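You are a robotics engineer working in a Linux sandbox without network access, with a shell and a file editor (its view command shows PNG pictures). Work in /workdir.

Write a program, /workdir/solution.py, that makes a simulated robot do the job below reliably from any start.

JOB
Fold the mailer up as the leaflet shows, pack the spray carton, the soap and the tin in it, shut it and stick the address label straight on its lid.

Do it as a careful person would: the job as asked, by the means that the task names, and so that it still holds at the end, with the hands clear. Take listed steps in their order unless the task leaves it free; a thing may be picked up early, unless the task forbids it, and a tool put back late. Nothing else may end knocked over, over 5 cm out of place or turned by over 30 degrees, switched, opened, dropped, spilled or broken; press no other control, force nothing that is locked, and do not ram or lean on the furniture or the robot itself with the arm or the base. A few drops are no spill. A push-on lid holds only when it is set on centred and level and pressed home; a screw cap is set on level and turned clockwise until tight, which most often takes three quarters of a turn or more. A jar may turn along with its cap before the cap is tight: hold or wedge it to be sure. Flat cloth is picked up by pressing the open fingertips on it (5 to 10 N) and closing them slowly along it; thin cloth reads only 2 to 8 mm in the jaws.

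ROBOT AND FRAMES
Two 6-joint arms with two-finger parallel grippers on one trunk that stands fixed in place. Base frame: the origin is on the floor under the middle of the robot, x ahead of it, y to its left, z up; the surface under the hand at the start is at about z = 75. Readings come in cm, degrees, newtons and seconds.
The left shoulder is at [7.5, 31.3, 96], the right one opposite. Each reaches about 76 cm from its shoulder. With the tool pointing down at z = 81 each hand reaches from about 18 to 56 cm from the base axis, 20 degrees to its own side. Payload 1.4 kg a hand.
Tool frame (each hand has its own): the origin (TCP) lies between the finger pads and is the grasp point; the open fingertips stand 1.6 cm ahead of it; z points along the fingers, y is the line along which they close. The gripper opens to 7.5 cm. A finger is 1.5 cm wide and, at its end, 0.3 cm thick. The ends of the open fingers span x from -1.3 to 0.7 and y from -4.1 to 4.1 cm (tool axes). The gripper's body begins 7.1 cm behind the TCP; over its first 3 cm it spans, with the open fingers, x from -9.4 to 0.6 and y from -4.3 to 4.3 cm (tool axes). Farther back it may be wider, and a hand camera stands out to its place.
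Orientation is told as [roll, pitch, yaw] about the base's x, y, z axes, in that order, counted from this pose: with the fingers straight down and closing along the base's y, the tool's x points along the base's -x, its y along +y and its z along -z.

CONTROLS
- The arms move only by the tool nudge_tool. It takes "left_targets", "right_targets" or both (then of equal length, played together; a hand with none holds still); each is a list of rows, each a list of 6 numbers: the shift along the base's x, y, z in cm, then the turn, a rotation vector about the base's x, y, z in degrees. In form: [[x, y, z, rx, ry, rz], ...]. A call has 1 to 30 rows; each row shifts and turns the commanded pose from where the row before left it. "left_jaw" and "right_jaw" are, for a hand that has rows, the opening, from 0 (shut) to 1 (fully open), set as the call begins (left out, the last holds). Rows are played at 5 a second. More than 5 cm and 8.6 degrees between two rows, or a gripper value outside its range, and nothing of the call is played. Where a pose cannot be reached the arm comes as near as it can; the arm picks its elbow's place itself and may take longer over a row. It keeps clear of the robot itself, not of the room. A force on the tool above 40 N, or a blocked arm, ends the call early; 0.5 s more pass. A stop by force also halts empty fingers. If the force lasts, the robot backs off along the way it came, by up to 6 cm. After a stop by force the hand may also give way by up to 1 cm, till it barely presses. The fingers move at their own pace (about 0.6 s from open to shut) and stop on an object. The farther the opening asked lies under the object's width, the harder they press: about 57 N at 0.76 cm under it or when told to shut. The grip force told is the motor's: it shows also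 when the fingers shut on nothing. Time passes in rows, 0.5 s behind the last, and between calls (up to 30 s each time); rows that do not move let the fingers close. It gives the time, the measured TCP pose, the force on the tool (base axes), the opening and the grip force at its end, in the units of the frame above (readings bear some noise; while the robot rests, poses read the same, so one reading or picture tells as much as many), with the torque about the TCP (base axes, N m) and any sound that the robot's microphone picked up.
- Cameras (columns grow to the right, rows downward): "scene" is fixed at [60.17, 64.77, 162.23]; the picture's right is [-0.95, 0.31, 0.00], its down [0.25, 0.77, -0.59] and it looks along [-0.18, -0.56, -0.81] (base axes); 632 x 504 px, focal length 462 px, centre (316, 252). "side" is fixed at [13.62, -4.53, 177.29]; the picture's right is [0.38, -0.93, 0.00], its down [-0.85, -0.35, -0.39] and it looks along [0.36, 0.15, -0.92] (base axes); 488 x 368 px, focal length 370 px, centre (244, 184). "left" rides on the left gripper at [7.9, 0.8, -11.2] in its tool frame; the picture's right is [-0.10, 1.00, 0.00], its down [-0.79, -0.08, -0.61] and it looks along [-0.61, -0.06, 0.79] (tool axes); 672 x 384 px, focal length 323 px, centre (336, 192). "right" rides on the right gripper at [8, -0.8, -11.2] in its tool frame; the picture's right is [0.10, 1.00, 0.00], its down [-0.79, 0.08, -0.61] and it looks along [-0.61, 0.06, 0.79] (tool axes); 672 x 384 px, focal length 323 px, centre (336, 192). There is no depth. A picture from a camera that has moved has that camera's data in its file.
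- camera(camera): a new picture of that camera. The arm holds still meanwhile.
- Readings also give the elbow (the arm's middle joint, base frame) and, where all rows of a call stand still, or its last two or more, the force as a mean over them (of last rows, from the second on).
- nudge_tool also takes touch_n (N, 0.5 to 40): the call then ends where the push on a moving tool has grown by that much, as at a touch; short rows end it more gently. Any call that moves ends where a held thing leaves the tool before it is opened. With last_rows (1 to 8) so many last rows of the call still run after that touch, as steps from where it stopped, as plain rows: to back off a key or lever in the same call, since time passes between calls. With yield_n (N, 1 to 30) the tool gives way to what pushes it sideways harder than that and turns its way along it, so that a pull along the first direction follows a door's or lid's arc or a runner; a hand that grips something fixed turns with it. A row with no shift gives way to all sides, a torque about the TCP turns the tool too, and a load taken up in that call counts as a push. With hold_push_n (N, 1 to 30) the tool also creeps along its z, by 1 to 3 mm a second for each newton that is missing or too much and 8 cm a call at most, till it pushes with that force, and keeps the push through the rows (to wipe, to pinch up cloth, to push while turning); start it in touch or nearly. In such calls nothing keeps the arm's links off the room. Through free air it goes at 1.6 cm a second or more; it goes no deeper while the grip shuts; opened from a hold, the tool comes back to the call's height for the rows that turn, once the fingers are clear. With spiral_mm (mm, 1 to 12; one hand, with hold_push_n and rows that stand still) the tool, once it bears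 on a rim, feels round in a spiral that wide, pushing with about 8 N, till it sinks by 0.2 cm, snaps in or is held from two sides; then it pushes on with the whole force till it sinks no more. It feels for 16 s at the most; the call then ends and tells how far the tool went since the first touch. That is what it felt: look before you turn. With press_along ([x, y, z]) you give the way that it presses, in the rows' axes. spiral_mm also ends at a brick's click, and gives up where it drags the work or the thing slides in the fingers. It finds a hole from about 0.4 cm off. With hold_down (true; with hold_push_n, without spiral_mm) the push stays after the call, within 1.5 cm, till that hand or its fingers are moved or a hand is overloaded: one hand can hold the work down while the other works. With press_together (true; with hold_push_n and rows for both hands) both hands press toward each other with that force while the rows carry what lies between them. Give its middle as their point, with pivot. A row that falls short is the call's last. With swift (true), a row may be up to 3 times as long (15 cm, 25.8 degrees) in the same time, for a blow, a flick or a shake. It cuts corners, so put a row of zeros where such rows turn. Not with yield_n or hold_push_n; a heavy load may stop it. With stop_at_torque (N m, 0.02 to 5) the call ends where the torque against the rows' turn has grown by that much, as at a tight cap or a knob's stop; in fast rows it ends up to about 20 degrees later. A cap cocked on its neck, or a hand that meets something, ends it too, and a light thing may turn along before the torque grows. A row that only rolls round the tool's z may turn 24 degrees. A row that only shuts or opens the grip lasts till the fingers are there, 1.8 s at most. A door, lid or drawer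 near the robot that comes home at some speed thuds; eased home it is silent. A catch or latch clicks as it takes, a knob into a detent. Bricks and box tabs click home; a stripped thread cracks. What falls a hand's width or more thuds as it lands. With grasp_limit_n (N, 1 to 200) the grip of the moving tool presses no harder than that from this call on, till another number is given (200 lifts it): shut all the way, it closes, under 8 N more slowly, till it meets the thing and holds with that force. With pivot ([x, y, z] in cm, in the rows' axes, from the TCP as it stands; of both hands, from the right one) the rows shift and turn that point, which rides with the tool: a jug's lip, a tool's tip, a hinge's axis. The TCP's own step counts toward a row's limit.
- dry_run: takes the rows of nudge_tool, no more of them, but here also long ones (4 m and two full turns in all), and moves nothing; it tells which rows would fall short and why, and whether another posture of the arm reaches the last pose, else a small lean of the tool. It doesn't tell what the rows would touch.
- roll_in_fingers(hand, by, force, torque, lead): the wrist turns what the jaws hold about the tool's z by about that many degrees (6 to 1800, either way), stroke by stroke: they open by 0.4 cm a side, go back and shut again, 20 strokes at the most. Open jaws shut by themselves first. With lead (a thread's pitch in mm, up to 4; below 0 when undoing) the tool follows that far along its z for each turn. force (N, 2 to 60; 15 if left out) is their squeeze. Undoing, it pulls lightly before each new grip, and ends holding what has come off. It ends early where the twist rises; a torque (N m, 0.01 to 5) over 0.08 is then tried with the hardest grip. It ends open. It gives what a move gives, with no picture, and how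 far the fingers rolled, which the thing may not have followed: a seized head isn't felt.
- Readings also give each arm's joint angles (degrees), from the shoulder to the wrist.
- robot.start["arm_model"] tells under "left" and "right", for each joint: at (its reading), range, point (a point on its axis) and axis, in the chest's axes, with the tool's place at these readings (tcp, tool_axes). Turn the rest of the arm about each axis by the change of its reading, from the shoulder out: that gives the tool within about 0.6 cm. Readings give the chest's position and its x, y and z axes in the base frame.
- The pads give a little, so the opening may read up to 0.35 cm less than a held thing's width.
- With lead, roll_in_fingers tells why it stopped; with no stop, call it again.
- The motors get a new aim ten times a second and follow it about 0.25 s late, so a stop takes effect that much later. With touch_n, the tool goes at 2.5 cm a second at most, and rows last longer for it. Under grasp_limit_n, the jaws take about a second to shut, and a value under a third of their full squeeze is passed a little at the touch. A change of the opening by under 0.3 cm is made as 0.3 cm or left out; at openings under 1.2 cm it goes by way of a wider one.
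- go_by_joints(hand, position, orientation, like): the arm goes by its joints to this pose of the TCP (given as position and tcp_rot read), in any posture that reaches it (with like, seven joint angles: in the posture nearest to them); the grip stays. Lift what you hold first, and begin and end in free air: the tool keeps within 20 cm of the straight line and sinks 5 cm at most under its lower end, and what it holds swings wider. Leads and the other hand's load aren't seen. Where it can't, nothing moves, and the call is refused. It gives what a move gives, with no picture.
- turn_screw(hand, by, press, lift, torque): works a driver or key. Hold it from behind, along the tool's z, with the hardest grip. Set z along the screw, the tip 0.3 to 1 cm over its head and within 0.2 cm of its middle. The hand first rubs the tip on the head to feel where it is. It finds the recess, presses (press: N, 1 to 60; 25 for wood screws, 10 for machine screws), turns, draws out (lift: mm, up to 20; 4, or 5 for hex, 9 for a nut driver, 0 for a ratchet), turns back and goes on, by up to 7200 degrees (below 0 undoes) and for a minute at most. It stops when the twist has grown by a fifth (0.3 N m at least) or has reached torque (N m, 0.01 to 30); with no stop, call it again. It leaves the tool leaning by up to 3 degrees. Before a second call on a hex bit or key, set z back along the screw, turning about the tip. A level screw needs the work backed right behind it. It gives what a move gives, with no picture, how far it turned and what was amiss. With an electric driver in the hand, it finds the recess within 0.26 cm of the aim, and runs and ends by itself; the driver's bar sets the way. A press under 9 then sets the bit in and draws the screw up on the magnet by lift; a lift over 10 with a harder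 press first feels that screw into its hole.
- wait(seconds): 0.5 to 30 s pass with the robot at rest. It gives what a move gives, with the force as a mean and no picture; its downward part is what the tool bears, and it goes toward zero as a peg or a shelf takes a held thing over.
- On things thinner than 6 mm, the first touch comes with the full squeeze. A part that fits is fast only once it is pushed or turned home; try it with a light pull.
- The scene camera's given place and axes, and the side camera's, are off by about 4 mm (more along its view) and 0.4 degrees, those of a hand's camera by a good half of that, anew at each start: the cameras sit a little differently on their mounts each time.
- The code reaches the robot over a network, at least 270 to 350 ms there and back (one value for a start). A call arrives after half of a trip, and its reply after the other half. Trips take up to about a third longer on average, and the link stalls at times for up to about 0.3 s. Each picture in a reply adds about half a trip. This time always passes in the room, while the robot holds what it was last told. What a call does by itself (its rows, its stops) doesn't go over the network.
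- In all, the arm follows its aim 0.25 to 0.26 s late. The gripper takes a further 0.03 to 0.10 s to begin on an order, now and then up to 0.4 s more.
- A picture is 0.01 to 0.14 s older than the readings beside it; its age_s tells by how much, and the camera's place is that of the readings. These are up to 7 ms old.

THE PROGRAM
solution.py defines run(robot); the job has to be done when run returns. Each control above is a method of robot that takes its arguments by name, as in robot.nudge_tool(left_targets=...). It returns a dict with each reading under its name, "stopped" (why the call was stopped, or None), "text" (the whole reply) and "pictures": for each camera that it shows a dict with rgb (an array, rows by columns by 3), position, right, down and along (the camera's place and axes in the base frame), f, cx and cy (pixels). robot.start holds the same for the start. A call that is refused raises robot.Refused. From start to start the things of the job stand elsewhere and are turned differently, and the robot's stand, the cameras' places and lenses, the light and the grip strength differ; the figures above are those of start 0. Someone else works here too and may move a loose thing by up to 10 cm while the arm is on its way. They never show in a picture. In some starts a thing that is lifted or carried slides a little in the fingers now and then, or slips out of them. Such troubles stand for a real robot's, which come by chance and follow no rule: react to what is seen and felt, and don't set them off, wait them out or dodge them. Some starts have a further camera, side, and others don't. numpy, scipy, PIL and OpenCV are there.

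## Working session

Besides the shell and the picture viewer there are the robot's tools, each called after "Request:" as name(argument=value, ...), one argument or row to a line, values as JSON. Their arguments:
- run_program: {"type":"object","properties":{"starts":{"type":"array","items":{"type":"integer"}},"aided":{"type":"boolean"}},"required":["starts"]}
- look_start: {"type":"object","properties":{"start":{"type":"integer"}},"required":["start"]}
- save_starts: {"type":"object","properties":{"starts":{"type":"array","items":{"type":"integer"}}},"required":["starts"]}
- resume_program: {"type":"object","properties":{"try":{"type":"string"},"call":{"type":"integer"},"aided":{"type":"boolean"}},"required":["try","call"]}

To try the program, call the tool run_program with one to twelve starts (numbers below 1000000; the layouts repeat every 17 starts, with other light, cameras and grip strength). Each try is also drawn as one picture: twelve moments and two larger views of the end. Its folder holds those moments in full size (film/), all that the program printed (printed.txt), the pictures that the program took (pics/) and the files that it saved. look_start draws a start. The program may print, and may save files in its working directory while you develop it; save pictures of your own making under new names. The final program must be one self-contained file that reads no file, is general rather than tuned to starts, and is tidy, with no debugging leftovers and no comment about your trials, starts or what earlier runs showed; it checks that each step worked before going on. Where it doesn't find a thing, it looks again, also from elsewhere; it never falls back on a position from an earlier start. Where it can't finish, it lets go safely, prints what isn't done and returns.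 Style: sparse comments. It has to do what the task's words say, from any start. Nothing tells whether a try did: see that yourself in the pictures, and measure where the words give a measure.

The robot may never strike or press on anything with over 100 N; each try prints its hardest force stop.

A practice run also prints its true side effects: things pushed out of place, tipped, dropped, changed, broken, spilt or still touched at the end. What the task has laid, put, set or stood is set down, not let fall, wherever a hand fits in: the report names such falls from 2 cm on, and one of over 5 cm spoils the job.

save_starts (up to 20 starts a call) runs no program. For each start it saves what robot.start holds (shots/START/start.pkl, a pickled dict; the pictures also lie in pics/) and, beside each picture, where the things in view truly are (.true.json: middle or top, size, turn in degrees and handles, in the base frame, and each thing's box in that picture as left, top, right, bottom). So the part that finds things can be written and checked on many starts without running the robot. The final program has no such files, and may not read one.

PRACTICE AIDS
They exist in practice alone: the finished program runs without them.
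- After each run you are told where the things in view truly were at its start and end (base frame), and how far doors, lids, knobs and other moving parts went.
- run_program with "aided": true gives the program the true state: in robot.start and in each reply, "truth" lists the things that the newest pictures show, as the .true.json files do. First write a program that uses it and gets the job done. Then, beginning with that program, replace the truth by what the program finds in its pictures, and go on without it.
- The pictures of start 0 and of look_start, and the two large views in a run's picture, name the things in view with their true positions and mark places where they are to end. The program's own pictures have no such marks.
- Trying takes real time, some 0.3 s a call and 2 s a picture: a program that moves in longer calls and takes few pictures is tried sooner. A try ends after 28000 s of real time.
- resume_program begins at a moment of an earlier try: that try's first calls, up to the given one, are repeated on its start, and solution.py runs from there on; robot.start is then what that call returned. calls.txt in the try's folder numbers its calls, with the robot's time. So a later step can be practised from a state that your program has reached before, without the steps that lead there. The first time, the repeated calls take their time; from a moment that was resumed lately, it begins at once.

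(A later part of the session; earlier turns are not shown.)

```bash
cd /workdir; cat dev/lib2.py
```

```text
import numpy as np, pickle, cv2, re, copy
from scipy.spatial.transform import Rotation as Rot
np.set_printoptions(precision=2,suppress=True,linewidth=160)
R0=np.diag([-1.,1,-1]); IDX=[0,1,3,4,5,6]; TIP=np.array([.1,0,1.6]); TABLE=75.; KP=np.array([75,80,80,13,10.5,10])
X,Y,Z=np.eye(3); O=np.zeros(3)
class Unreachable(Exception): pass
def A(*a): return np.array(a,float)
def unit(v): v=np.asarray(v,float); return v/np.linalg.norm(v)
def rot_of(rpy): return Rot.from_euler('xyz',rpy,degrees=True).as_matrix()@R0
def spin(a,deg):
    t=np.radians(deg); K=np.array([[0,-a[2],a[1]],[a[2],0,-a[0]],[-a[1],a[0],0]])
    return np.eye(3)+np.sin(t)*K+(1-np.cos(t))*K@K
def rz(a): return spin(Z,a)
def rotvec(R): return Rot.from_matrix(R).as_rotvec(degrees=True)
def rotmat(v): return Rot.from_rotvec(v,degrees=True).as_matrix()
def tool(yaw,du=0,dv=0):
    a,b=spin(Y,-du),spin(X,dv)
    return (a@b if abs(sd(yaw))>.7 else b@a)@rz(yaw)@R0
def sd(a): return np.sin(np.radians(a))
def cd(a): return np.cos(np.radians(a))
class Arm:
    touch=O
    def __init__(s,st,h,model,chest):
        m=model[h]; s.h=h
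        s.at=np.array(m['at'])[IDX]; s.rng=np.array(m['range'],float)[IDX]
        s.pt=np.array(m['point'])[IDX]+chest; s.ax=np.array(m['axis'])[IDX]; s.ax/=np.linalg.norm(s.ax,axis=1)[:,None]
        s.R=Rot.from_matrix(np.array(m['tool_axes']).T).as_matrix(); s.tip=np.array(m['tcp'])+chest+s.R@TIP
        s.off=np.zeros(6); s.sync(st)
    def read(s,r):
        R=rot_of(r[s.h+'_tcp_rot']); return np.array(r[s.h+'_position'],float)+R@TIP,R
    def joints(s,r): return s.ik(*s.read(r),np.array(r[s.h+'_joint angles'])[IDX],-3)[0]
    def sync(s,r):
        s.cmd=s.read(r); s.q=s.joints(r); s.des=s.fk(s.q+s.off)[:2]; s.lag=np.zeros(6); s.slip=O; s.F=O
    def fk(s,q):
        R=np.eye(3);t=O;P=[];W=[]
        for i in range(6):
            P.append(R@s.pt[i]+t);W.append(R@s.ax[i])
            Q=spin(s.ax[i],q[i]-s.at[i])
            t=R@(s.pt[i]-Q@s.pt[i])+t;R=R@Q
        return R@s.tip+t,R@s.R,np.array(P),np.array(W)
    def ik(s,p,R,q,margin=2):
        q=np.array(q,float)
        for _ in range(30):
            p0,Ra,P,W=s.fk(q)
            e=np.r_[p-p0,15*np.radians(rotvec(R@Ra.T))]
            if np.linalg.norm(e)<.005:break
            J=np.vstack([np.cross(W,p0-P).T,15*W.T])
            d=np.degrees(np.linalg.solve(J.T@J+.3*np.eye(6),J.T@e))
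            q=np.clip(q+d*min(1,20/np.abs(d).max()),s.rng[:,0]+margin,s.rng[:,1]-margin)
        return q,np.linalg.norm(e)
    def plan(s,way,step,turn):
        out=[]; (p0,Ra),F0=s.des,s.F
        for p,R,F in way:
            rv=rotvec(R@Ra.T); n=int(max(np.linalg.norm(p-p0)/step,np.linalg.norm(rv)/turn,np.linalg.norm(F-F0)/3)-1e-6)+1
            out+=[(p0+(p-p0)*k/n,rotmat(rv*k/n)@Ra,F0+(F-F0)*k/n) for k in range(1,n+1)]
            p0,Ra,F0=p,R,F
        return out
    def row(s,p,R,F):
        q,e=s.ik(p,R,s.q+s.off); q=q-s.off
        if e>.15 or q[2]<36: raise Unreachable(f'{s.h} {p} z{R[:,2]} q{q}')
        _,_,P,W=s.fk(q); band=A(.36,.45+.016*np.linalg.norm((P[3]-P[1])[:2]),.38,.5,.42,.42)
        s.lag=np.clip(s.lag+10*(q-s.q),-band,band); s.q,s.des,s.F=q,(p,R),F
        p,R=s.fk(q+s.lag+np.degrees((np.cross(W,p-P)@F+np.cross(W,R@s.touch)@Z*F[2])/100/KP))[:2]; p=p+s.slip
        c,C=s.cmd[0]-s.cmd[1]@TIP,s.cmd[1]
        d=np.r_[p-R@TIP-c,rotvec(R@C.T)]; d/=max(1,np.linalg.norm(d[:3])/4.9,np.linalg.norm(d[3:])/8.5)
        C=rotmat(d[3:])@C; s.cmd=(c+d[:3]+C@TIP,C)
        return [float(x) for x in d]
    def true(s,r): return s.fk(s.joints(r)+s.off)[:2]
def short(n): return ''.join(w[0] for w in n.split()[1:-1])+n.split()[-1][:2]
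class Rig:
    def __init__(s,robot,run=None,n=0):
        s.robot=robot; s.hist={}; s.heard=''; s.last=robot.start; s.log=[]; s.f=open('o.txt','w'); s.T={}; s.shown={}; s.state={}
        model=robot.start.get('arm_model') or pickle.load(open('/workdir/shots/0/start.pkl','rb'))['arm_model']
        s.arm={h:Arm(robot.start,h,model,A(0,0,96)) for h in('left','right')}; s.c=O; s.B=np.eye(3); s.n=0; s.take(robot.start)
        if run:
            import glob
            h=pickle.load(open(glob.glob(f'/workdir/runs/{run:03d}_*')[0]+'/hist.pkl','rb'))[n]; s.__dict__.update(h); s.n=n
            if isinstance(robot,Fake):
                robot.r=dict(s.last,truth=None)
                for h,a in s.arm.items(): robot.r[h+'_position']=a.cmd[0]-a.cmd[1]@TIP; robot.r[h+'_tcp_rot']=Rot.from_matrix(a.cmd[1]@R0).as_euler('xyz',degrees=True)
    def mark(s):
        s.hist[s.n]=copy.deepcopy(dict(arm=s.arm,c=s.c,B=s.B,T=s.T,state=s.state,last={k:v for k,v in s.last.items() if k!='pictures'}))
    def take(s,r):
        extra=[l[:150] for l in r['text'].split('\n') if not re.match(r't:|taken|left_|right_|chest|truth|stops so far|.*joints allow',l)]
        s.heard+=' '.join(l for l in extra if 'heard' in l)
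        if extra and s.n: s.say('   !!',s.n,extra)
        for t in r.get('truth') or []: s.T[short(t['name']) if 'now' in t else t['name']]=t
    def angs(s):
        new={k:round(t['now']) for k,t in s.T.items() if 'now' in t}
        if 'mailer' in s.T: m=s.T['mailer']; new['@']=(*m['centre'],round(m['yaw']+90),m['tilt'])
        out=' '.join(f'{k}={v}' for k,v in sorted(new.items()) if v!=s.shown.get(k,0)); s.shown=new
        return out
    def say(s,*a): print(*a,file=s.f); s.f.flush()
    def frame(s,c,ang): s.c=A(c[0],c[1],TABLE); s.B=rz(ang)
    def reframe(s):
        if isinstance(s.robot,Fake) and s.c.any(): return
        m=s.T['mailer']; s.frame(m['centre'],m['yaw']+90)
    def tip(s,h): return s.B.T@(s.arm[h].true(s.last)[0]-s.c)
    def aim(s,h): p,R=s.arm[h].des; return s.B.T@(p-s.c),s.B.T@R
    def gap(s,h): return s.last[h+'_finger_gap']
    def play(s,ways,jaw=None,step=2.5,turn=6,still=0,say=True,free=False,brace=None,**kw):
        plans={}; s.mark()
        for h,way in ways.items():
            W=[];R=s.aim(h)[1]
            for w in way:
                F=O
                if np.ndim(w[0]): w,R,F=w[0],(R if w[1] is None else w[1]),(w[2] if len(w)>2 else O)
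                W.append((s.c+s.B@np.array(w,float),s.B@R,s.B@np.array(F,float)))
            plans[h]=s.arm[h].plan(W,step,turn)
        if brace:
            a=s.arm[brace]; plans[brace]=[(*a.des,A(-F[0],-F[1],a.F[2])) for _,_,F in plans[h]]
        n=max(map(len,plans.values()))+still; arms={h:copy.copy(s.arm[h]) for h in plans}
        rows={h:[arms[h].row(*P[min(j,len(P)-1)]) for j in range(n)] for h,P in plans.items()}
        s.arm.update(arms); s.ok=True
        if isinstance(s.robot,Fake):
            import model,inspect
            for h,P in plans.items():
                G=s.gap(h) if jaw is None or h not in ways or (isinstance(jaw,dict) and h not in jaw) else jaw[h] if isinstance(jaw,dict) else jaw
                hit={}
                for j,(p,R,_) in enumerate(P):
                    for k in model.hits(s.state,s.B.T@(p-s.c),s.B.T@R,G): hit.setdefault(k,[]).append(j+1)
                if hit and h in ways: print('  L',[f.lineno for f in inspect.stack() if 'job' in f.filename][0],h[0],len(P),' '.join(f'{k}[{v[0]}-{v[-1]}]' for k,v in sorted(hit.items())))
        for i in range(0,n,30):
            k={h+'_targets':rows[h][i:i+30] for h in plans}
            if jaw is not None: k.update({h+'_jaw':(jaw[h] if isinstance(jaw,dict) else jaw)/7.5 for h in ways if not isinstance(jaw,dict) or h in jaw})
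            r=s.last=s.robot.nudge_tool(**k,**kw); s.n+=1; s.take(r)
            if r['stopped'] or 'out of reach' in r['text']:
                for h in s.arm:
                    if h in plans or r['stopped']: s.arm[h].sync(r)
                s.ok=False; break
        for h in plans:
            a=s.arm[h]; e=s.aim(h)[0]-s.tip(h)
            if say: s.say(f"#{s.n}",h[0],np.round(s.aim(h)[0],1),'e',np.round(-e,1),'F',np.round(s.B.T@r[h+'_wrist_force']).astype(int),'g',r[h+'_finger_gap'],'|',s.angs())
            if free and np.linalg.norm(e)<1.5: a.slip=a.slip+.5*(s.B@e)
        return r
    def go(s,h,*way,**kw): return s.play({h:way},**kw)
    def grip(s,h,gap,force=200):
        for _ in range(2):
            s.mark(); was=s.gap(h)
            r=s.last=s.robot.nudge_tool(**{h+'_targets':[[0]*6],h+'_jaw':gap/7.5},grasp_limit_n=force); s.n+=1; s.take(r)
            if gap or r[h+'_grip_force']>.6*min(force,40) or abs(was-s.gap(h))<.1: break
        s.say(f'#{s.n} grip',h[0],s.gap(h),r[h+'_grip_force'],s.angs())
        return s.gap(h)
    def wait(s,t): s.last=s.robot.wait(seconds=t); s.n+=1; s.take(s.last)
    def by(s,h,d,**kw): return s.go(h,s.aim(h)[0]+d,**kw)
    def look(s,c):
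        s.mark(); r=s.robot.camera(camera=c); p=r['pictures'][c]; s.n+=1; s.take(r)
        s.log.append(dict(cam=c,pic=p,truth=r.get('truth'),r={k:v for k,v in s.last.items() if k!='pictures'}))
        s.say(f'   pic {c}',s.angs())
        return p
    def save(s): pickle.dump(s.log,open('log.pkl','wb')); pickle.dump(s.hist,open('hist.pkl','wb'))
class Fake:
    class Refused(Exception): pass
    def __init__(s,n):
        import json,glob
        s.start=pickle.load(open(f'/workdir/shots/{n}/start.pkl','rb'))
        s.start['truth']=[t for f in glob.glob(f'/workdir/shots/{n}/pics/*.true.json') for t in json.load(open(f))['things']]
        import os
        if os.environ.get('AT'):
            for t in s.start['truth']:
                if t['name']=='mailer': t['centre']=[*map(float,os.environ['AT'].split(',')),75.1]; t['yaw']=-90
        s.r=dict(s.start); s.arm={h:Arm(s.start,h,s.start['arm_model'],A(0,0,96)) for h in('left','right')}; s.r['text']='t:'; s.r['stopped']=None
    def nudge_tool(s,**k):
        r=s.r=dict(s.r,truth=None)
        for h,a in s.arm.items():
            p,R=np.array(r[h+'_position']),rot_of(r[h+'_tcp_rot']); q=np.array(r[h+'_joint angles'])[IDX]
            for d in k.get(h+'_targets',[]): p=p+d[:3]; R=rotmat(d[3:])@R; q=a.ik(p+R@TIP,R,q,0)[0]
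            r[h+'_position']=p; r[h+'_tcp_rot']=Rot.from_matrix(R@R0).as_euler('xyz',degrees=True); r[h+'_joint angles']=np.insert(q,2,0)
            if h+'_jaw' in k: r[h+'_finger_gap']=7.5*k[h+'_jaw']
        return r
    def camera(s,camera): return dict(s.r,truth=None,pictures={camera:None})
    def wait(s,seconds): return s.r
```

```bash
cd /workdir; cat dev/job.py
```

```text
import sys; sys.path.insert(0,'/workdir/dev')
from lib2 import *
H={1:'left',-1:'right'}; S={1:'l',-1:'r'}
def now(g,k,d=0): return g.T[k]['now'] if k in g.T else d
def torque(a,length,rest=None):
    return .03*length*(min(a,13+.43*(a-13)) if rest is None else a-rest)
def park(g,*sides,z=18):
    g.play({H[sg]:[(A(*g.aim(H[sg])[0][:2],max(g.aim(H[sg])[0][2],z-6)),None),(g.B.T@(A(27,sg*28+g.c[1]/2,75+z)-g.c),g.B.T@tool(0))] for sg in sides},step=4,turn=8,say=False)
def press(g,h,p,R,F=18,jaw=0,z=10):
    p=A(*p); g.go(h,(p+z*Z,R),p+1.3*Z,jaw=jaw,step=3,turn=8,say=False,free=True); g.go(h,p,(p,None,-F*Z),step=.7)
def leave(g,h,d=7):
    p,R=g.aim(h); g.go(h,p,p-R[:,2]*d,say=False)
def place(g,target,V=14):
    g.reframe(); c0=g.c.copy(); a0=np.degrees(np.arctan2(g.B[1,0],g.B[0,0])); P={sg:A(0,V*sg,.3) for sg in H}
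    R={s:g.B.T@tool(0,15,-s*(14-V)*2) for s in H}
    g.play({H[s]:[(P[s]+10*Z,R[s]),P[s]+1.3*Z] for s in H},jaw=0,step=3,say=False,free=True)
    g.play({H[s]:[P[s],(P[s],None,-8*Z)] for s in H},step=.7,say=False)
    d=g.B.T@(A(*target,75)-c0); n=6
    def at(s,t):
        Q=rz(-a0*t); way=Q@P[s]+d*t; v=rz(-a0*(t+.01))@P[s]+d*(t+.01)-way
        return way,R[s],-8*Z+3*v/(np.linalg.norm(v)+1e-3)
    g.play({H[s]:[at(s,k/n) for k in range(1,n+1)] for s in H},step=1,turn=3,still=1)
    g.play({H[s]:[at(s,1)[0],at(s,1)[0]+10*Z] for s in H}); g.reframe()
class Flap:
    GAP=5
    def __init__(s,u,v,L,length):
        s.sg=np.sign(v); s.hinge=A(u,v,.15); s.d=Y*s.sg; s.L=L; s.length=length; s.h=H[s.sg]
    def at(s,a,r,tilt,along=0,across=0,off=0,down=0):
        Q=spin(X*s.sg,a); T=spin(X*s.sg,-tilt)
        return s.hinge+Q@(s.d*r-Z*(.15+off))-T@s.d*s.GAP/2,T@tool(0,6),Q@(Z*across-s.d*along)-down*Z
    def lift(s,g,P=8.5):
        h,L=s.h,s.L
        for i in range(4):
            g.reframe()
            g.go(h,*[s.at(0,L+1.1,8,off=-z) for z in ((9,1.2) if i==0 else (2.5,1.2))],jaw=s.GAP,step=3,turn=8,free=True,say=False)
            g.go(h,s.at(0,L+1.1,8,down=4),s.at(0,L-.2,8,3.5,down=4),s.at(0,L,8,P,down=4),step=.5,still=1,say=False)
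            d0=(g.tip(h)-g.aim(h)[0])@s.d
            g.go(h,s.at(0,L,8,P,down=2),s.at(0,L,8,P),s.at(8,L,8,P,1),step=.2)
            d1=(g.tip(h)-g.aim(h)[0])@s.d; g.say('pick',round(d0,1),round(d1,1))
            if d1>-2.2: return True
            g.go(h,s.at(0,L,8,off=-2.5),say=False)
    def push(s,a,r): return torque(a,s.length)/r
def flaps(g,sg):
    h,o=H[sg],H[-sg]; g.reframe()
    press(g,o,(7,-sg*3.5,.3),tool(0,20,sg*30),20)
    f=Flap(1,17.1*sg,6.9,11); L=f.L; g.look(h)
    f.lift(g)
    g.go(h,*[f.at(a,L,8,9,1.5) for a in(20,30,40,50,60)],step=.8)
    g.go(h,f.at(45,L,8,2),f.at(30,L+1,8),f.at(35,L+3,8),step=1.5)
    f=Flap(8.5,9.48*sg,5.12,6.3); L=f.L
    f.lift(g)
    g.go(h,*[f.at(a,L,8,9,1.5) for a in(18,28,38)],step=.6)
    g.go(h,f.at(25,L,8,3),f.at(15,L+1,8),f.at(3,L+1.3,28),f.at(0,L+.8,30,down=1),step=1)
    g.go(h,f.at(0,L-.6,30,2,down=1),f.at(15,L-1,30,2,1),*[f.at(a,3.8,30,1,f.push(a,3.8)) for a in(30,45,65)],step=.7)
    g.go(h,*[f.at(a,3.8,np.interp(a,[90,150],[28,18]),0,f.push(a,3.8),.15) for a in np.linspace(80,172,8)],f.at(176,3.8,18,0,12,.15),step=1.2,still=3)
    g.go(h,*[f.at(a,r,20) for a,r in((172,3.8),(150,3.8),(120,4),(90,4.5),(80,8))],step=1.5)
    leave(g,o,9); g.look(h); park(g,1,-1)
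def ear_pose(sg,a,F=O,back=0,e=97,du=None):
    R=tool(0,du or np.interp(a,[0,40,90],[5,42,48])); Q=spin(Y,-a); arm=Q@A(4.6,0,3.6)
    return (A(5.64,sg*(9.48+3.6*cd(e)),.15)+arm+R[:,2]*(1-back),R,F)
def grip_ear(g,sg,a,force,du=None):
    h=H[sg]
    g.go(h,ear_pose(sg,a,back=9,du=du),ear_pose(sg,a,back=4,du=du),jaw=4,step=4,turn=8,free=True,say=False); g.go(h,ear_pose(sg,a,du=du),free=True,say=False,step=1.5); g.look(h)
    g.grip(h,0,force)
def ear_force(a,T,down):
    arm=spin(Y,-a)@A(4.6,0,3.6); n=unit(A(-arm[2],0,arm[0]))
    return n*(T+down*arm[0])/np.linalg.norm(arm)-down*Z
def back_wall(g,sg):
    h,o=H[sg],H[-sg]
    g.reframe(); press(g,o,(2,-1*sg,.3),tool(0,30,28*sg),20); grip_ear(g,sg,0,10)
    F=lambda a,k=1:ear_force(a,(torque(a,19)+np.interp(a,[35,50],[0,14]))*k,0)
    for b in (33,66,99): g.go(h,*[ear_pose(sg,a,F(a)) for a in np.linspace(b-33,b,5)[1:]],step=1,brace=o)
    g.go(h,*[ear_pose(sg,a,F(a,(a-45)/45)) for a in(75,60,45)],step=1.5,brace=o)
    g.grip(h,4); leave(g,h); leave(g,o); park(g,1,-1)
def front_wall(g,sg):
    o,h=H[sg],H[-sg]; V=-sg*5.5; G=5; g.reframe()
    def pad(p,du,out,F=O,G=G): R=tool(90*sg,du,sg*out); return A(*p)+R[:,1]*G/2*-sg,R,F
    grip_ear(g,sg,0,30,24); p,R,_=ear_pose(sg,0,du=24); hinge=A(12.53,0,.15)
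    pitch=lambda t:(hinge+spin(Y,t)@(p-hinge),spin(Y,t)@R)
    g.go(o,pitch(7),pitch(15),step=1,turn=3,still=1)
    g.go(h,pad((-12.9,V,13),5,15,G=7.5),pad((-12.9,V,8),15,15,G=7.5),jaw=7.5,step=3,turn=8,free=True,say=False); g.look(h)
    g.go(h,pad((-12.8,V,4.7),20,15,G=7.5),pad((-10.9,V,3.8),20,15,G=7.5),step=1)
    g.play({h:[g.aim(h)],o:[pitch(15),pitch(8)]},jaw={h:0},step=.5,turn=2,grasp_limit_n=30)
    g.grip(h,0,30); g.grip(o,3); leave(g,o,6)
    g.go(h,pad((-5.64,V,5.6),0,25,G=0),step=1,turn=4)
    g.go(h,pad((-5.64,V,3.2),0,25,G=0),step=1)
    hold_base(g,sg)
    def P(a,r,out,du,f=1,along=0):
        Q=spin(Y,a); return pad(A(-5.64,V,.15)+Q@A(-r,0,-.2),du,out,Q@A(along*f,0,f*torque(a,19)/r))
    g.reframe()
    g.go(h,P(85,3.6,28,3,.3),P(80,5.9,30,12,.6,-3),jaw=G,brace=o,step=1)
    g.go(h,*[P(a,5.7,30,10,1.1) for a in(90,105,118,127)],brace=o,step=1)
    g.wait(20)
    g.go(h,*[P(a,r,30,10,f) for a,r,f in((115,5.7,.7),(100,5.7,.3),(80,5.7,0))],on_wall(-sg,0,4.5),brace=o,step=1.5)
    g.grip(h,0,40); leave(g,o,10); g.by(h,O); g.go(h,(g.aim(h)[0],None,-10*Z))
def on_wall(sg,n,v,r=4.3,F=O,out=30):
    return A(-5.64,sg*v,.15)+spin(Y,-11)@A(n,0,r),tool(-sg*90,11,-sg*out),A(F[0],F[1]*sg,0)
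def hold_base(g,sg,u=1.5,v=5):
    o=H[sg]; spot=A(u,v*sg,.3); R=tool(-90*sg,0,-30*sg)
    g.go(o,(spot-10*R[:,2],R),spot+1.5*Z,jaw=0,step=3,turn=8,free=True,say=False)
    g.go(o,spot,(spot,None,-18*Z),step=.7)
def front_ear(g,sg):
    h,o=H[sg],H[-sg]; g.reframe()
    def P(n,v,G=5.4,r=4.3,F=O): return on_wall(sg,n-G/2,v,r,F,34)
    g.go(h,P(-2.2,16,r=11),P(-2.2,13.5),jaw=5.4,step=3,turn=8,free=True,say=False); g.look(h)
    g.go(h,P(0,13.5,F=(.5,0)),P(2,13.1,F=(1.5,-.5)),P(3.3,11.9,F=(1.5,-1)),P(3.4,10.2,F=(.5,-2)),step=1,brace=o)
    g.go(h,P(3.3,9.8,4.2,F=(0,-2)),P(3.3,7.8,4.2,F=(0,-3)),jaw=4.2,step=.7,brace=o,grasp_limit_n=200)
    g.go(h,P(.1,7,0),jaw=0,step=.3,brace=o,grasp_limit_n=30); g.grip(h,0,30)
def let_go(g,sg,ear=True):
    h=H[sg]; p=g.aim(h)[0]; v=abs(p[1])
    g.go(h,on_wall(sg,0,v),on_wall(sg,1,v),jaw=4.2,step=.4,grasp_limit_n=200); g.go(h,on_wall(sg,1,v+1,8.5),on_wall(sg,1,v+3,12))
def panel(a1,a2,a3,s):
    d=lambda a:A(cd(a),sd(a)); t=a1+a2+a3
    return A(9.83,.15)+6.9*d(a1)+.68*d(a1+a2)+s*d(t)+.2*d(t-90)
def roll(g,sg):
    h,o=H[sg],H[-sg]
    def P(vz,out,G=0,F=(0,0),U=-.5,du=25):
        R=tool(0,du,-sg*out); return A(U,sg*vz[0],vz[1])+R[:,1]*sg*G/2,R,A(0,sg*F[0],F[1])
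    def E(a,out,deep=2): return P(panel(*a,6.6)+A(.6,0)-deep*A(sd(out-14),cd(out-14)),out)
    def top(z,F=0,G=0): return P((9.5 if not G else 10.1-G,z),0,G,(0,-F),3,45)
    g.go(h,P((26,9),30),P((26,1.2),38),jaw=0,step=3,turn=8,free=True,say=False)
    g.go(h,P((23.2,.7),38),E((13,6,22),38),E((30,12,26),32),P(panel(45,16,30,4.7),25),P(panel(60,25,32,4.7),20),step=1.2)
    g.go(h,P(panel(68,14,52,4.9),20,7.5),jaw=7.5,step=.6,grasp_limit_n=200)
    g.go(h,P((6,9.6),17,7.5,(-1,-1)),P((4.7,7.6),15,7.5,(0,-2)),step=1)
    g.go(h,P((4.9,5.6),8,5.8,(0,-2)),jaw=5.8,step=.5)
    g.go(h,P((5.6,4.4),3,4.6,(0,-2)),jaw=4.6,step=.5)
    g.go(h,top(3.6,1,3.8),jaw=3.8,step=.8,turn=5)
    g.go(h,top(3.2),jaw=0,step=.3,grasp_limit_n=7,still=3); g.grip(h,0,7); g.heard=''
    seat(g,sg)
def seat(g,sg):
    h=H[sg]; g.arm[h].touch=A(.5,0,-8.7); g.heard=''
    def top(z,down=0,out=0): return A(3,sg*9.5,z),tool(0,45),A(0,sg*out,-down)
    def show():
        a=[now(g,S[sg]+k) for k in('owa','wto','iwa')]; g.say('    ',a,panel(*a,7)-.2*A(cd(sum(a)-90),sd(sum(a)-90)),now(g,'fwa'),now(g,'bwa'),g.last[h+'_grip_force'])
    g.go(h,top(1.8,3),step=.5,still=1); z=g.tip(h)[2]
    for i in range(4):
        g.go(h,top(z,2),still=1); g.grip(h,0); show()
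        g.go(h,top(z,20,4),still=1); F=np.clip(20+27-g.last[h+'_wrist_force'][2],15,32); g.go(h,top(z,F,4),still=1)
        for j in range(3):
            home='click' in g.heard; g.grip(h,1.3); show(); g.grip(h,0); show()
            if home: break
        if 'click' in g.heard: break
    g.grip(h,1.3); g.go(h,top(z,8)); g.grip(h,0,30); g.arm[h].touch=O
def unbar(g,sg):
    o=H[-sg]; p,R=g.aim(o); g.go(o,p,p+A(-.3,0,1.5),p+A(-4,0,4),(A(-6,-sg*10,14),tool(-sg*70,10,sg*35)),(A(-7,-sg*15,15),tool(0,20,sg*30)),step=3,turn=8,say=False); g.reframe()
def settle(g,target):
    g.reframe(); a0=np.degrees(np.arctan2(g.B[1,0],g.B[0,0])); d=g.B.T@(A(*target,75)-g.c); P={s:g.tip(H[s]) for s in H}
    g.play({H[s]:[(rz(-a0*t)@P[s]+d*t,rz(-a0*t)@tool(0,45),-2*Z) for t in(0,.25,.5,.75,1)] for s in H},step=1,turn=3,still=1)
    c,B=g.c+g.B@d,np.eye(3); g.c,g.B=c,B
    g.play({H[s]:[g.aim(H[s])[0]] for s in H},jaw=2.6,still=2,grasp_limit_n=200)
    g.play({H[s]:[g.aim(H[s])[0]+A(-2,0,3),(g.aim(H[s])[0]+A(-4,0,8),tool(0,35)),(A(-5,s*14,13),tool(0,20))] for s in H}); g.reframe()
def off_wall(g,sg):
    h=H[sg]; p,R=g.aim(h); g.go(h,p+.5*Z,say=False); g.grip(h,3.5); g.go(h,(p+A(-2.5,0,7),tool(0,35)),(p+A(-7,sg*3,11),tool(0,20)))
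def test_roll(g,sg):
    g.reframe(); hold_base(g,-sg,0,7); roll(g,sg); leave(g,H[-sg],10); park(g,1,-1)
def front(g,sg):
    front_wall(g,sg); front_ear(g,sg); g.go(H[sg],(g.aim(H[sg])[0],None,-10*Z)); let_go(g,-sg)
    front_ear(g,-sg); g.go(H[-sg],(g.aim(H[-sg])[0],None,-10*Z)); let_go(g,sg); g.reframe(); hold_base(g,sg,1,5); let_go(g,-sg); leave(g,H[sg],10); g.look(H[sg]); park(g,1,-1)
def on_ear(sg,a,du,down=0,back=0):
    R=tool(0,du); return A(5.64,sg*9.4,.15)+spin(Y,-a)@A(4.4,0,3.2)-R[:,2]*back,R,-down*Z
def take_ear(g,sg,a,du,force=40):
    h=H[sg]; g.go(h,on_ear(sg,a,du+3,back=8),on_ear(sg,a,du+1,back=3),jaw=4,step=4,turn=8,free=True,say=False)
    g.go(h,on_ear(sg,a,du),free=True,step=1.5); return g.grip(h,0,force)
def back_up(g,sg):
    h,o=H[sg],H[-sg]; g.reframe()
    take_ear(g,-sg,0,2); g.go(o,*[on_ear(-sg,a,a+2,4) for a in(10,20,30,40,50)],turn=5,still=1)
    g.reframe(); g.state.update(bwa=48); take_ear(g,sg,48,6)
    g.grip(o,4); g.go(o,on_ear(-sg,50,50,back=4),(A(-3,-sg*14,14),tool(0,30,sg*10)),say=False)
    g.go(h,*[on_ear(sg,a,a-42,F) for a,F in((58,4),(70,5),(82,7),(90,10),(96,12))],turn=5,still=1); g.reframe()
def shove(g,sg,x):
    h=H[sg]; p,R=g.aim(h); d=g.B.T@A(x-g.c[0],0,0)
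    g.go(h,(p,R,-5*Z),(p+d,R,-5*Z+2*unit(d)),(p+d,R,-12*Z),step=.7,still=1); g.reframe()
def bars(g,sg):
    h,o=H[sg],H[-sg]; g.state.update(bwa=90)
    R=tool(-sg*90,0,sg*45)
    def P(u,z,F=O): return A(u,-sg*4,z-.45),R,F
    g.go(o,(A(-7,-sg*15,15),tool(0,20,sg*30)),(A(-5,-sg*10,14),tool(-sg*70,10,sg*35)),jaw=5.6,step=3,turn=8,say=False)
    a=now(g,'fwa'); g.reframe(); c=-5.64+2.6*sd(a)-6.56*cd(a); z=.15+6.56*sd(a)+2.6*cd(a); u=c+2.9
    g.go(o,P(u,11),P(u,z+1.2),step=3,turn=8,free=True)
    g.go(o,P(u,z+.1),P(u,z,A(1,0,-4)),P(u+.8,z-.1,A(3,0,-6)),P(-.3,6.7,A(2,0,-10)),P(-.4,6.7,-22*Z),step=.4,still=1); g.state.update(fwa=90)
    p=g.aim(h)[0]; g.go(h,p,step=.7); g.grip(h,3); g.go(h,p+A(-2,0,5),(p+A(-2,sg*7,9),tool(0,20,-sg*20))); g.look(o)
    g.go(o,P(-.5,6.7,A(-2.5,0,-20)),jaw=6.8,still=2); g.reframe(); g.state.update(fwa=86,bwa=86)
ITEMS={'spray carton':(1,3.4,(3,2.2),14),'tin':(1,4.6,(-.8,5),0),'soap':(-1,4.6,(-.8,-3.8),0)}
def pack(g,name):
    sg,w,(u,v),du=ITEMS[name]; h=H[sg]; t=g.T[name]; g.reframe(); L=10; g.state.update(BOX)
    c=A(*t['centre'][:2],75.45); head=np.degrees(np.arctan2(c[1]-30*sg,c[0]-6))
    yaw=head+(0 if name=='tin' else (t['yaw']-head+90)%180-90); R=g.B.T@rz(yaw)@tool(0,L); p=g.B.T@(c-g.c)
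    g.go(h,(p+13*Z,R),p+4*Z,jaw=7.5,step=4,turn=8,free=True,say=False); g.look(h)
    g.go(h,p,step=1.2); g.grip(h,0,20)
    R=tool(-sg*90,0,-sg*L); g.go(h,p+3*Z,(A(-2,sg*21,5),R),A(-2,sg*20,11.5),A(-1,v,11.5),step=4,turn=8,free=True); g.look(h); g.reframe()
    R=tool(-sg*90,du,-sg*L); q=A(u,v,.75+w/2*sd(du)); up=-spin(Y,-du/2)@Z*-1
    g.go(h,(q+9*up,R),q+2*up,step=2,free=True); g.go(h,q-.2*Z,step=.5,still=1); g.grip(h,w+.7)
    g.go(h,q+3*up,q+9*up,A(-2,v+sg*3,13),step=2); g.look(h); g.say(name,g.B.T@(A(*g.T[name]['centre'])-g.c),g.T[name]['yaw'],g.T[name]['tilt'])
    g.go(h,A(-4,sg*20,14),step=4,say=False)
BOX=dict(fwa=90,bwa=90,**{c+k:90 for c in 'lr' for k in('fea','bea','owa','wto','iwa')})
def on_wing(sg,a,back=0,r=3.9):
    Q=rz(sg*a); R=Q@tool(-sg*90,0,-sg*38); return A(5.64,sg*8.7,14.2)+Q@Y*sg*r-R[:,2]*back,R
def wings(g):
    g.reframe(); g.state.update(BOX)
    g.play({H[s]:[on_wing(s,0,9),on_wing(s,0,4)] for s in H},jaw=4,step=4,turn=8,free=True); g.reframe()
    g.play({H[s]:[on_wing(s,0)] for s in H},step=1.5,free=True); g.play({H[s]:[on_wing(s,0)] for s in H},jaw=0,grasp_limit_n=40,still=5)
    def turn(a,b):
        g.play({H[s]:[on_wing(s,x) for x in np.linspace(a[i],b[i],13)[1:]] for i,s in enumerate(H)},turn=8,still=1)
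    turn((0,0),(60,30)); turn((60,30),(125,45)); g.wait(15); turn((125,45),(72,72)); turn((72,72),(70,125)); g.wait(15); turn((70,125),(73,73))
    g.play({H[s]:[on_wing(s,73)] for s in H},jaw=2.5,still=2); g.play({H[s]:[on_wing(s,73,4),on_wing(s,60,8)] for s in H}); g.state.update(llwi=73,rlwi=73)
def on_lid(lid,tuck,s,v,off=.2):
    corner=A(5.64,v,7.04)+spin(Y,-lid)@Z*10.97
    return corner+spin(Y,-lid-(tuck if s>0 else 0))@A(off,0,s)
def crease_tuck(g,sg):
    h=H[sg]; g.reframe()
    def P(lid,tuck,F=O,back=0): R=tool(-sg*90,lid+tuck,-sg*40); return on_lid(lid,tuck,4.5,sg*2,0)-R[:,2]*back,R,F
    g.go(h,(A(-2,sg*18,25),P(0,25)[1]),P(0,8,back=5),jaw=4,step=4,turn=8,free=True); g.look(h); g.go(h,P(0,6),step=1.5); g.grip(h,0,40)
    F=A(-.5,0,-8)
    g.go(h,P(0,6,-5*Z),*[P(-28*min(1,t/70),t,F) for t in range(20,71,10)],turn=5,still=1)
    g.go(h,*[P(-28,t,F) for t in (80,90,100,106)],turn=5,still=1); g.wait(20)
    g.go(h,*[P(l,t,-3*Z) for l,t in((-20,92),(-10,78),(0,64))],turn=5,still=1)
    g.go(h,P(0,64)); g.grip(h,3); g.go(h,P(0,64,back=5),(A(-6,sg*8,25),tool(-sg*90,30,-sg*25))); g.state.update(tuck=64)
def caliper(sg,lid,tuck,s=4,gap=None,du=None,F=O):
    a,b=on_lid(lid,tuck,s,sg),on_lid(lid,tuck,-s,sg); d=b-a
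    R=tool(-sg*90,np.degrees(np.arctan2(d[2],d[0])) if du is None else du,-sg*20)
    return a+R[:,1]*sg*(gap or np.linalg.norm(d))/2,R,F
def shut(g,sg):
    h=H[sg]; g.reframe()
    def push(lid,tuck,du=0,gap=7.5,F=O): return caliper(sg,lid,tuck,4.2,gap,du,F)
    p,R,_=push(0,64,8); g.go(h,(p+4*Z,R),p+Z,jaw=7.5,free=True); g.look(h)
    for l,t in((0,68),(10,80),(20,92),(30,100),(40,106)): g.go(h,push(l,t,8,F=-3*Z),step=.7,still=1)
    g.go(h,caliper(sg,42,116,4.2),jaw=4.9,step=.4,turn=3,still=1,grasp_limit_n=200); g.look(H[-sg])
    for l in(50,57,63): g.go(h,caliper(sg,l,116,4.2),step=.7,still=1)
    g.look(H[-sg])
def stages(g,L):
    try:
        for f,*a in L:
            g.say('==',f.__name__,a,'after call',g.n)
            f(g,*a)
    finally: g.mark(); g.save()
    g.look('scene')
```

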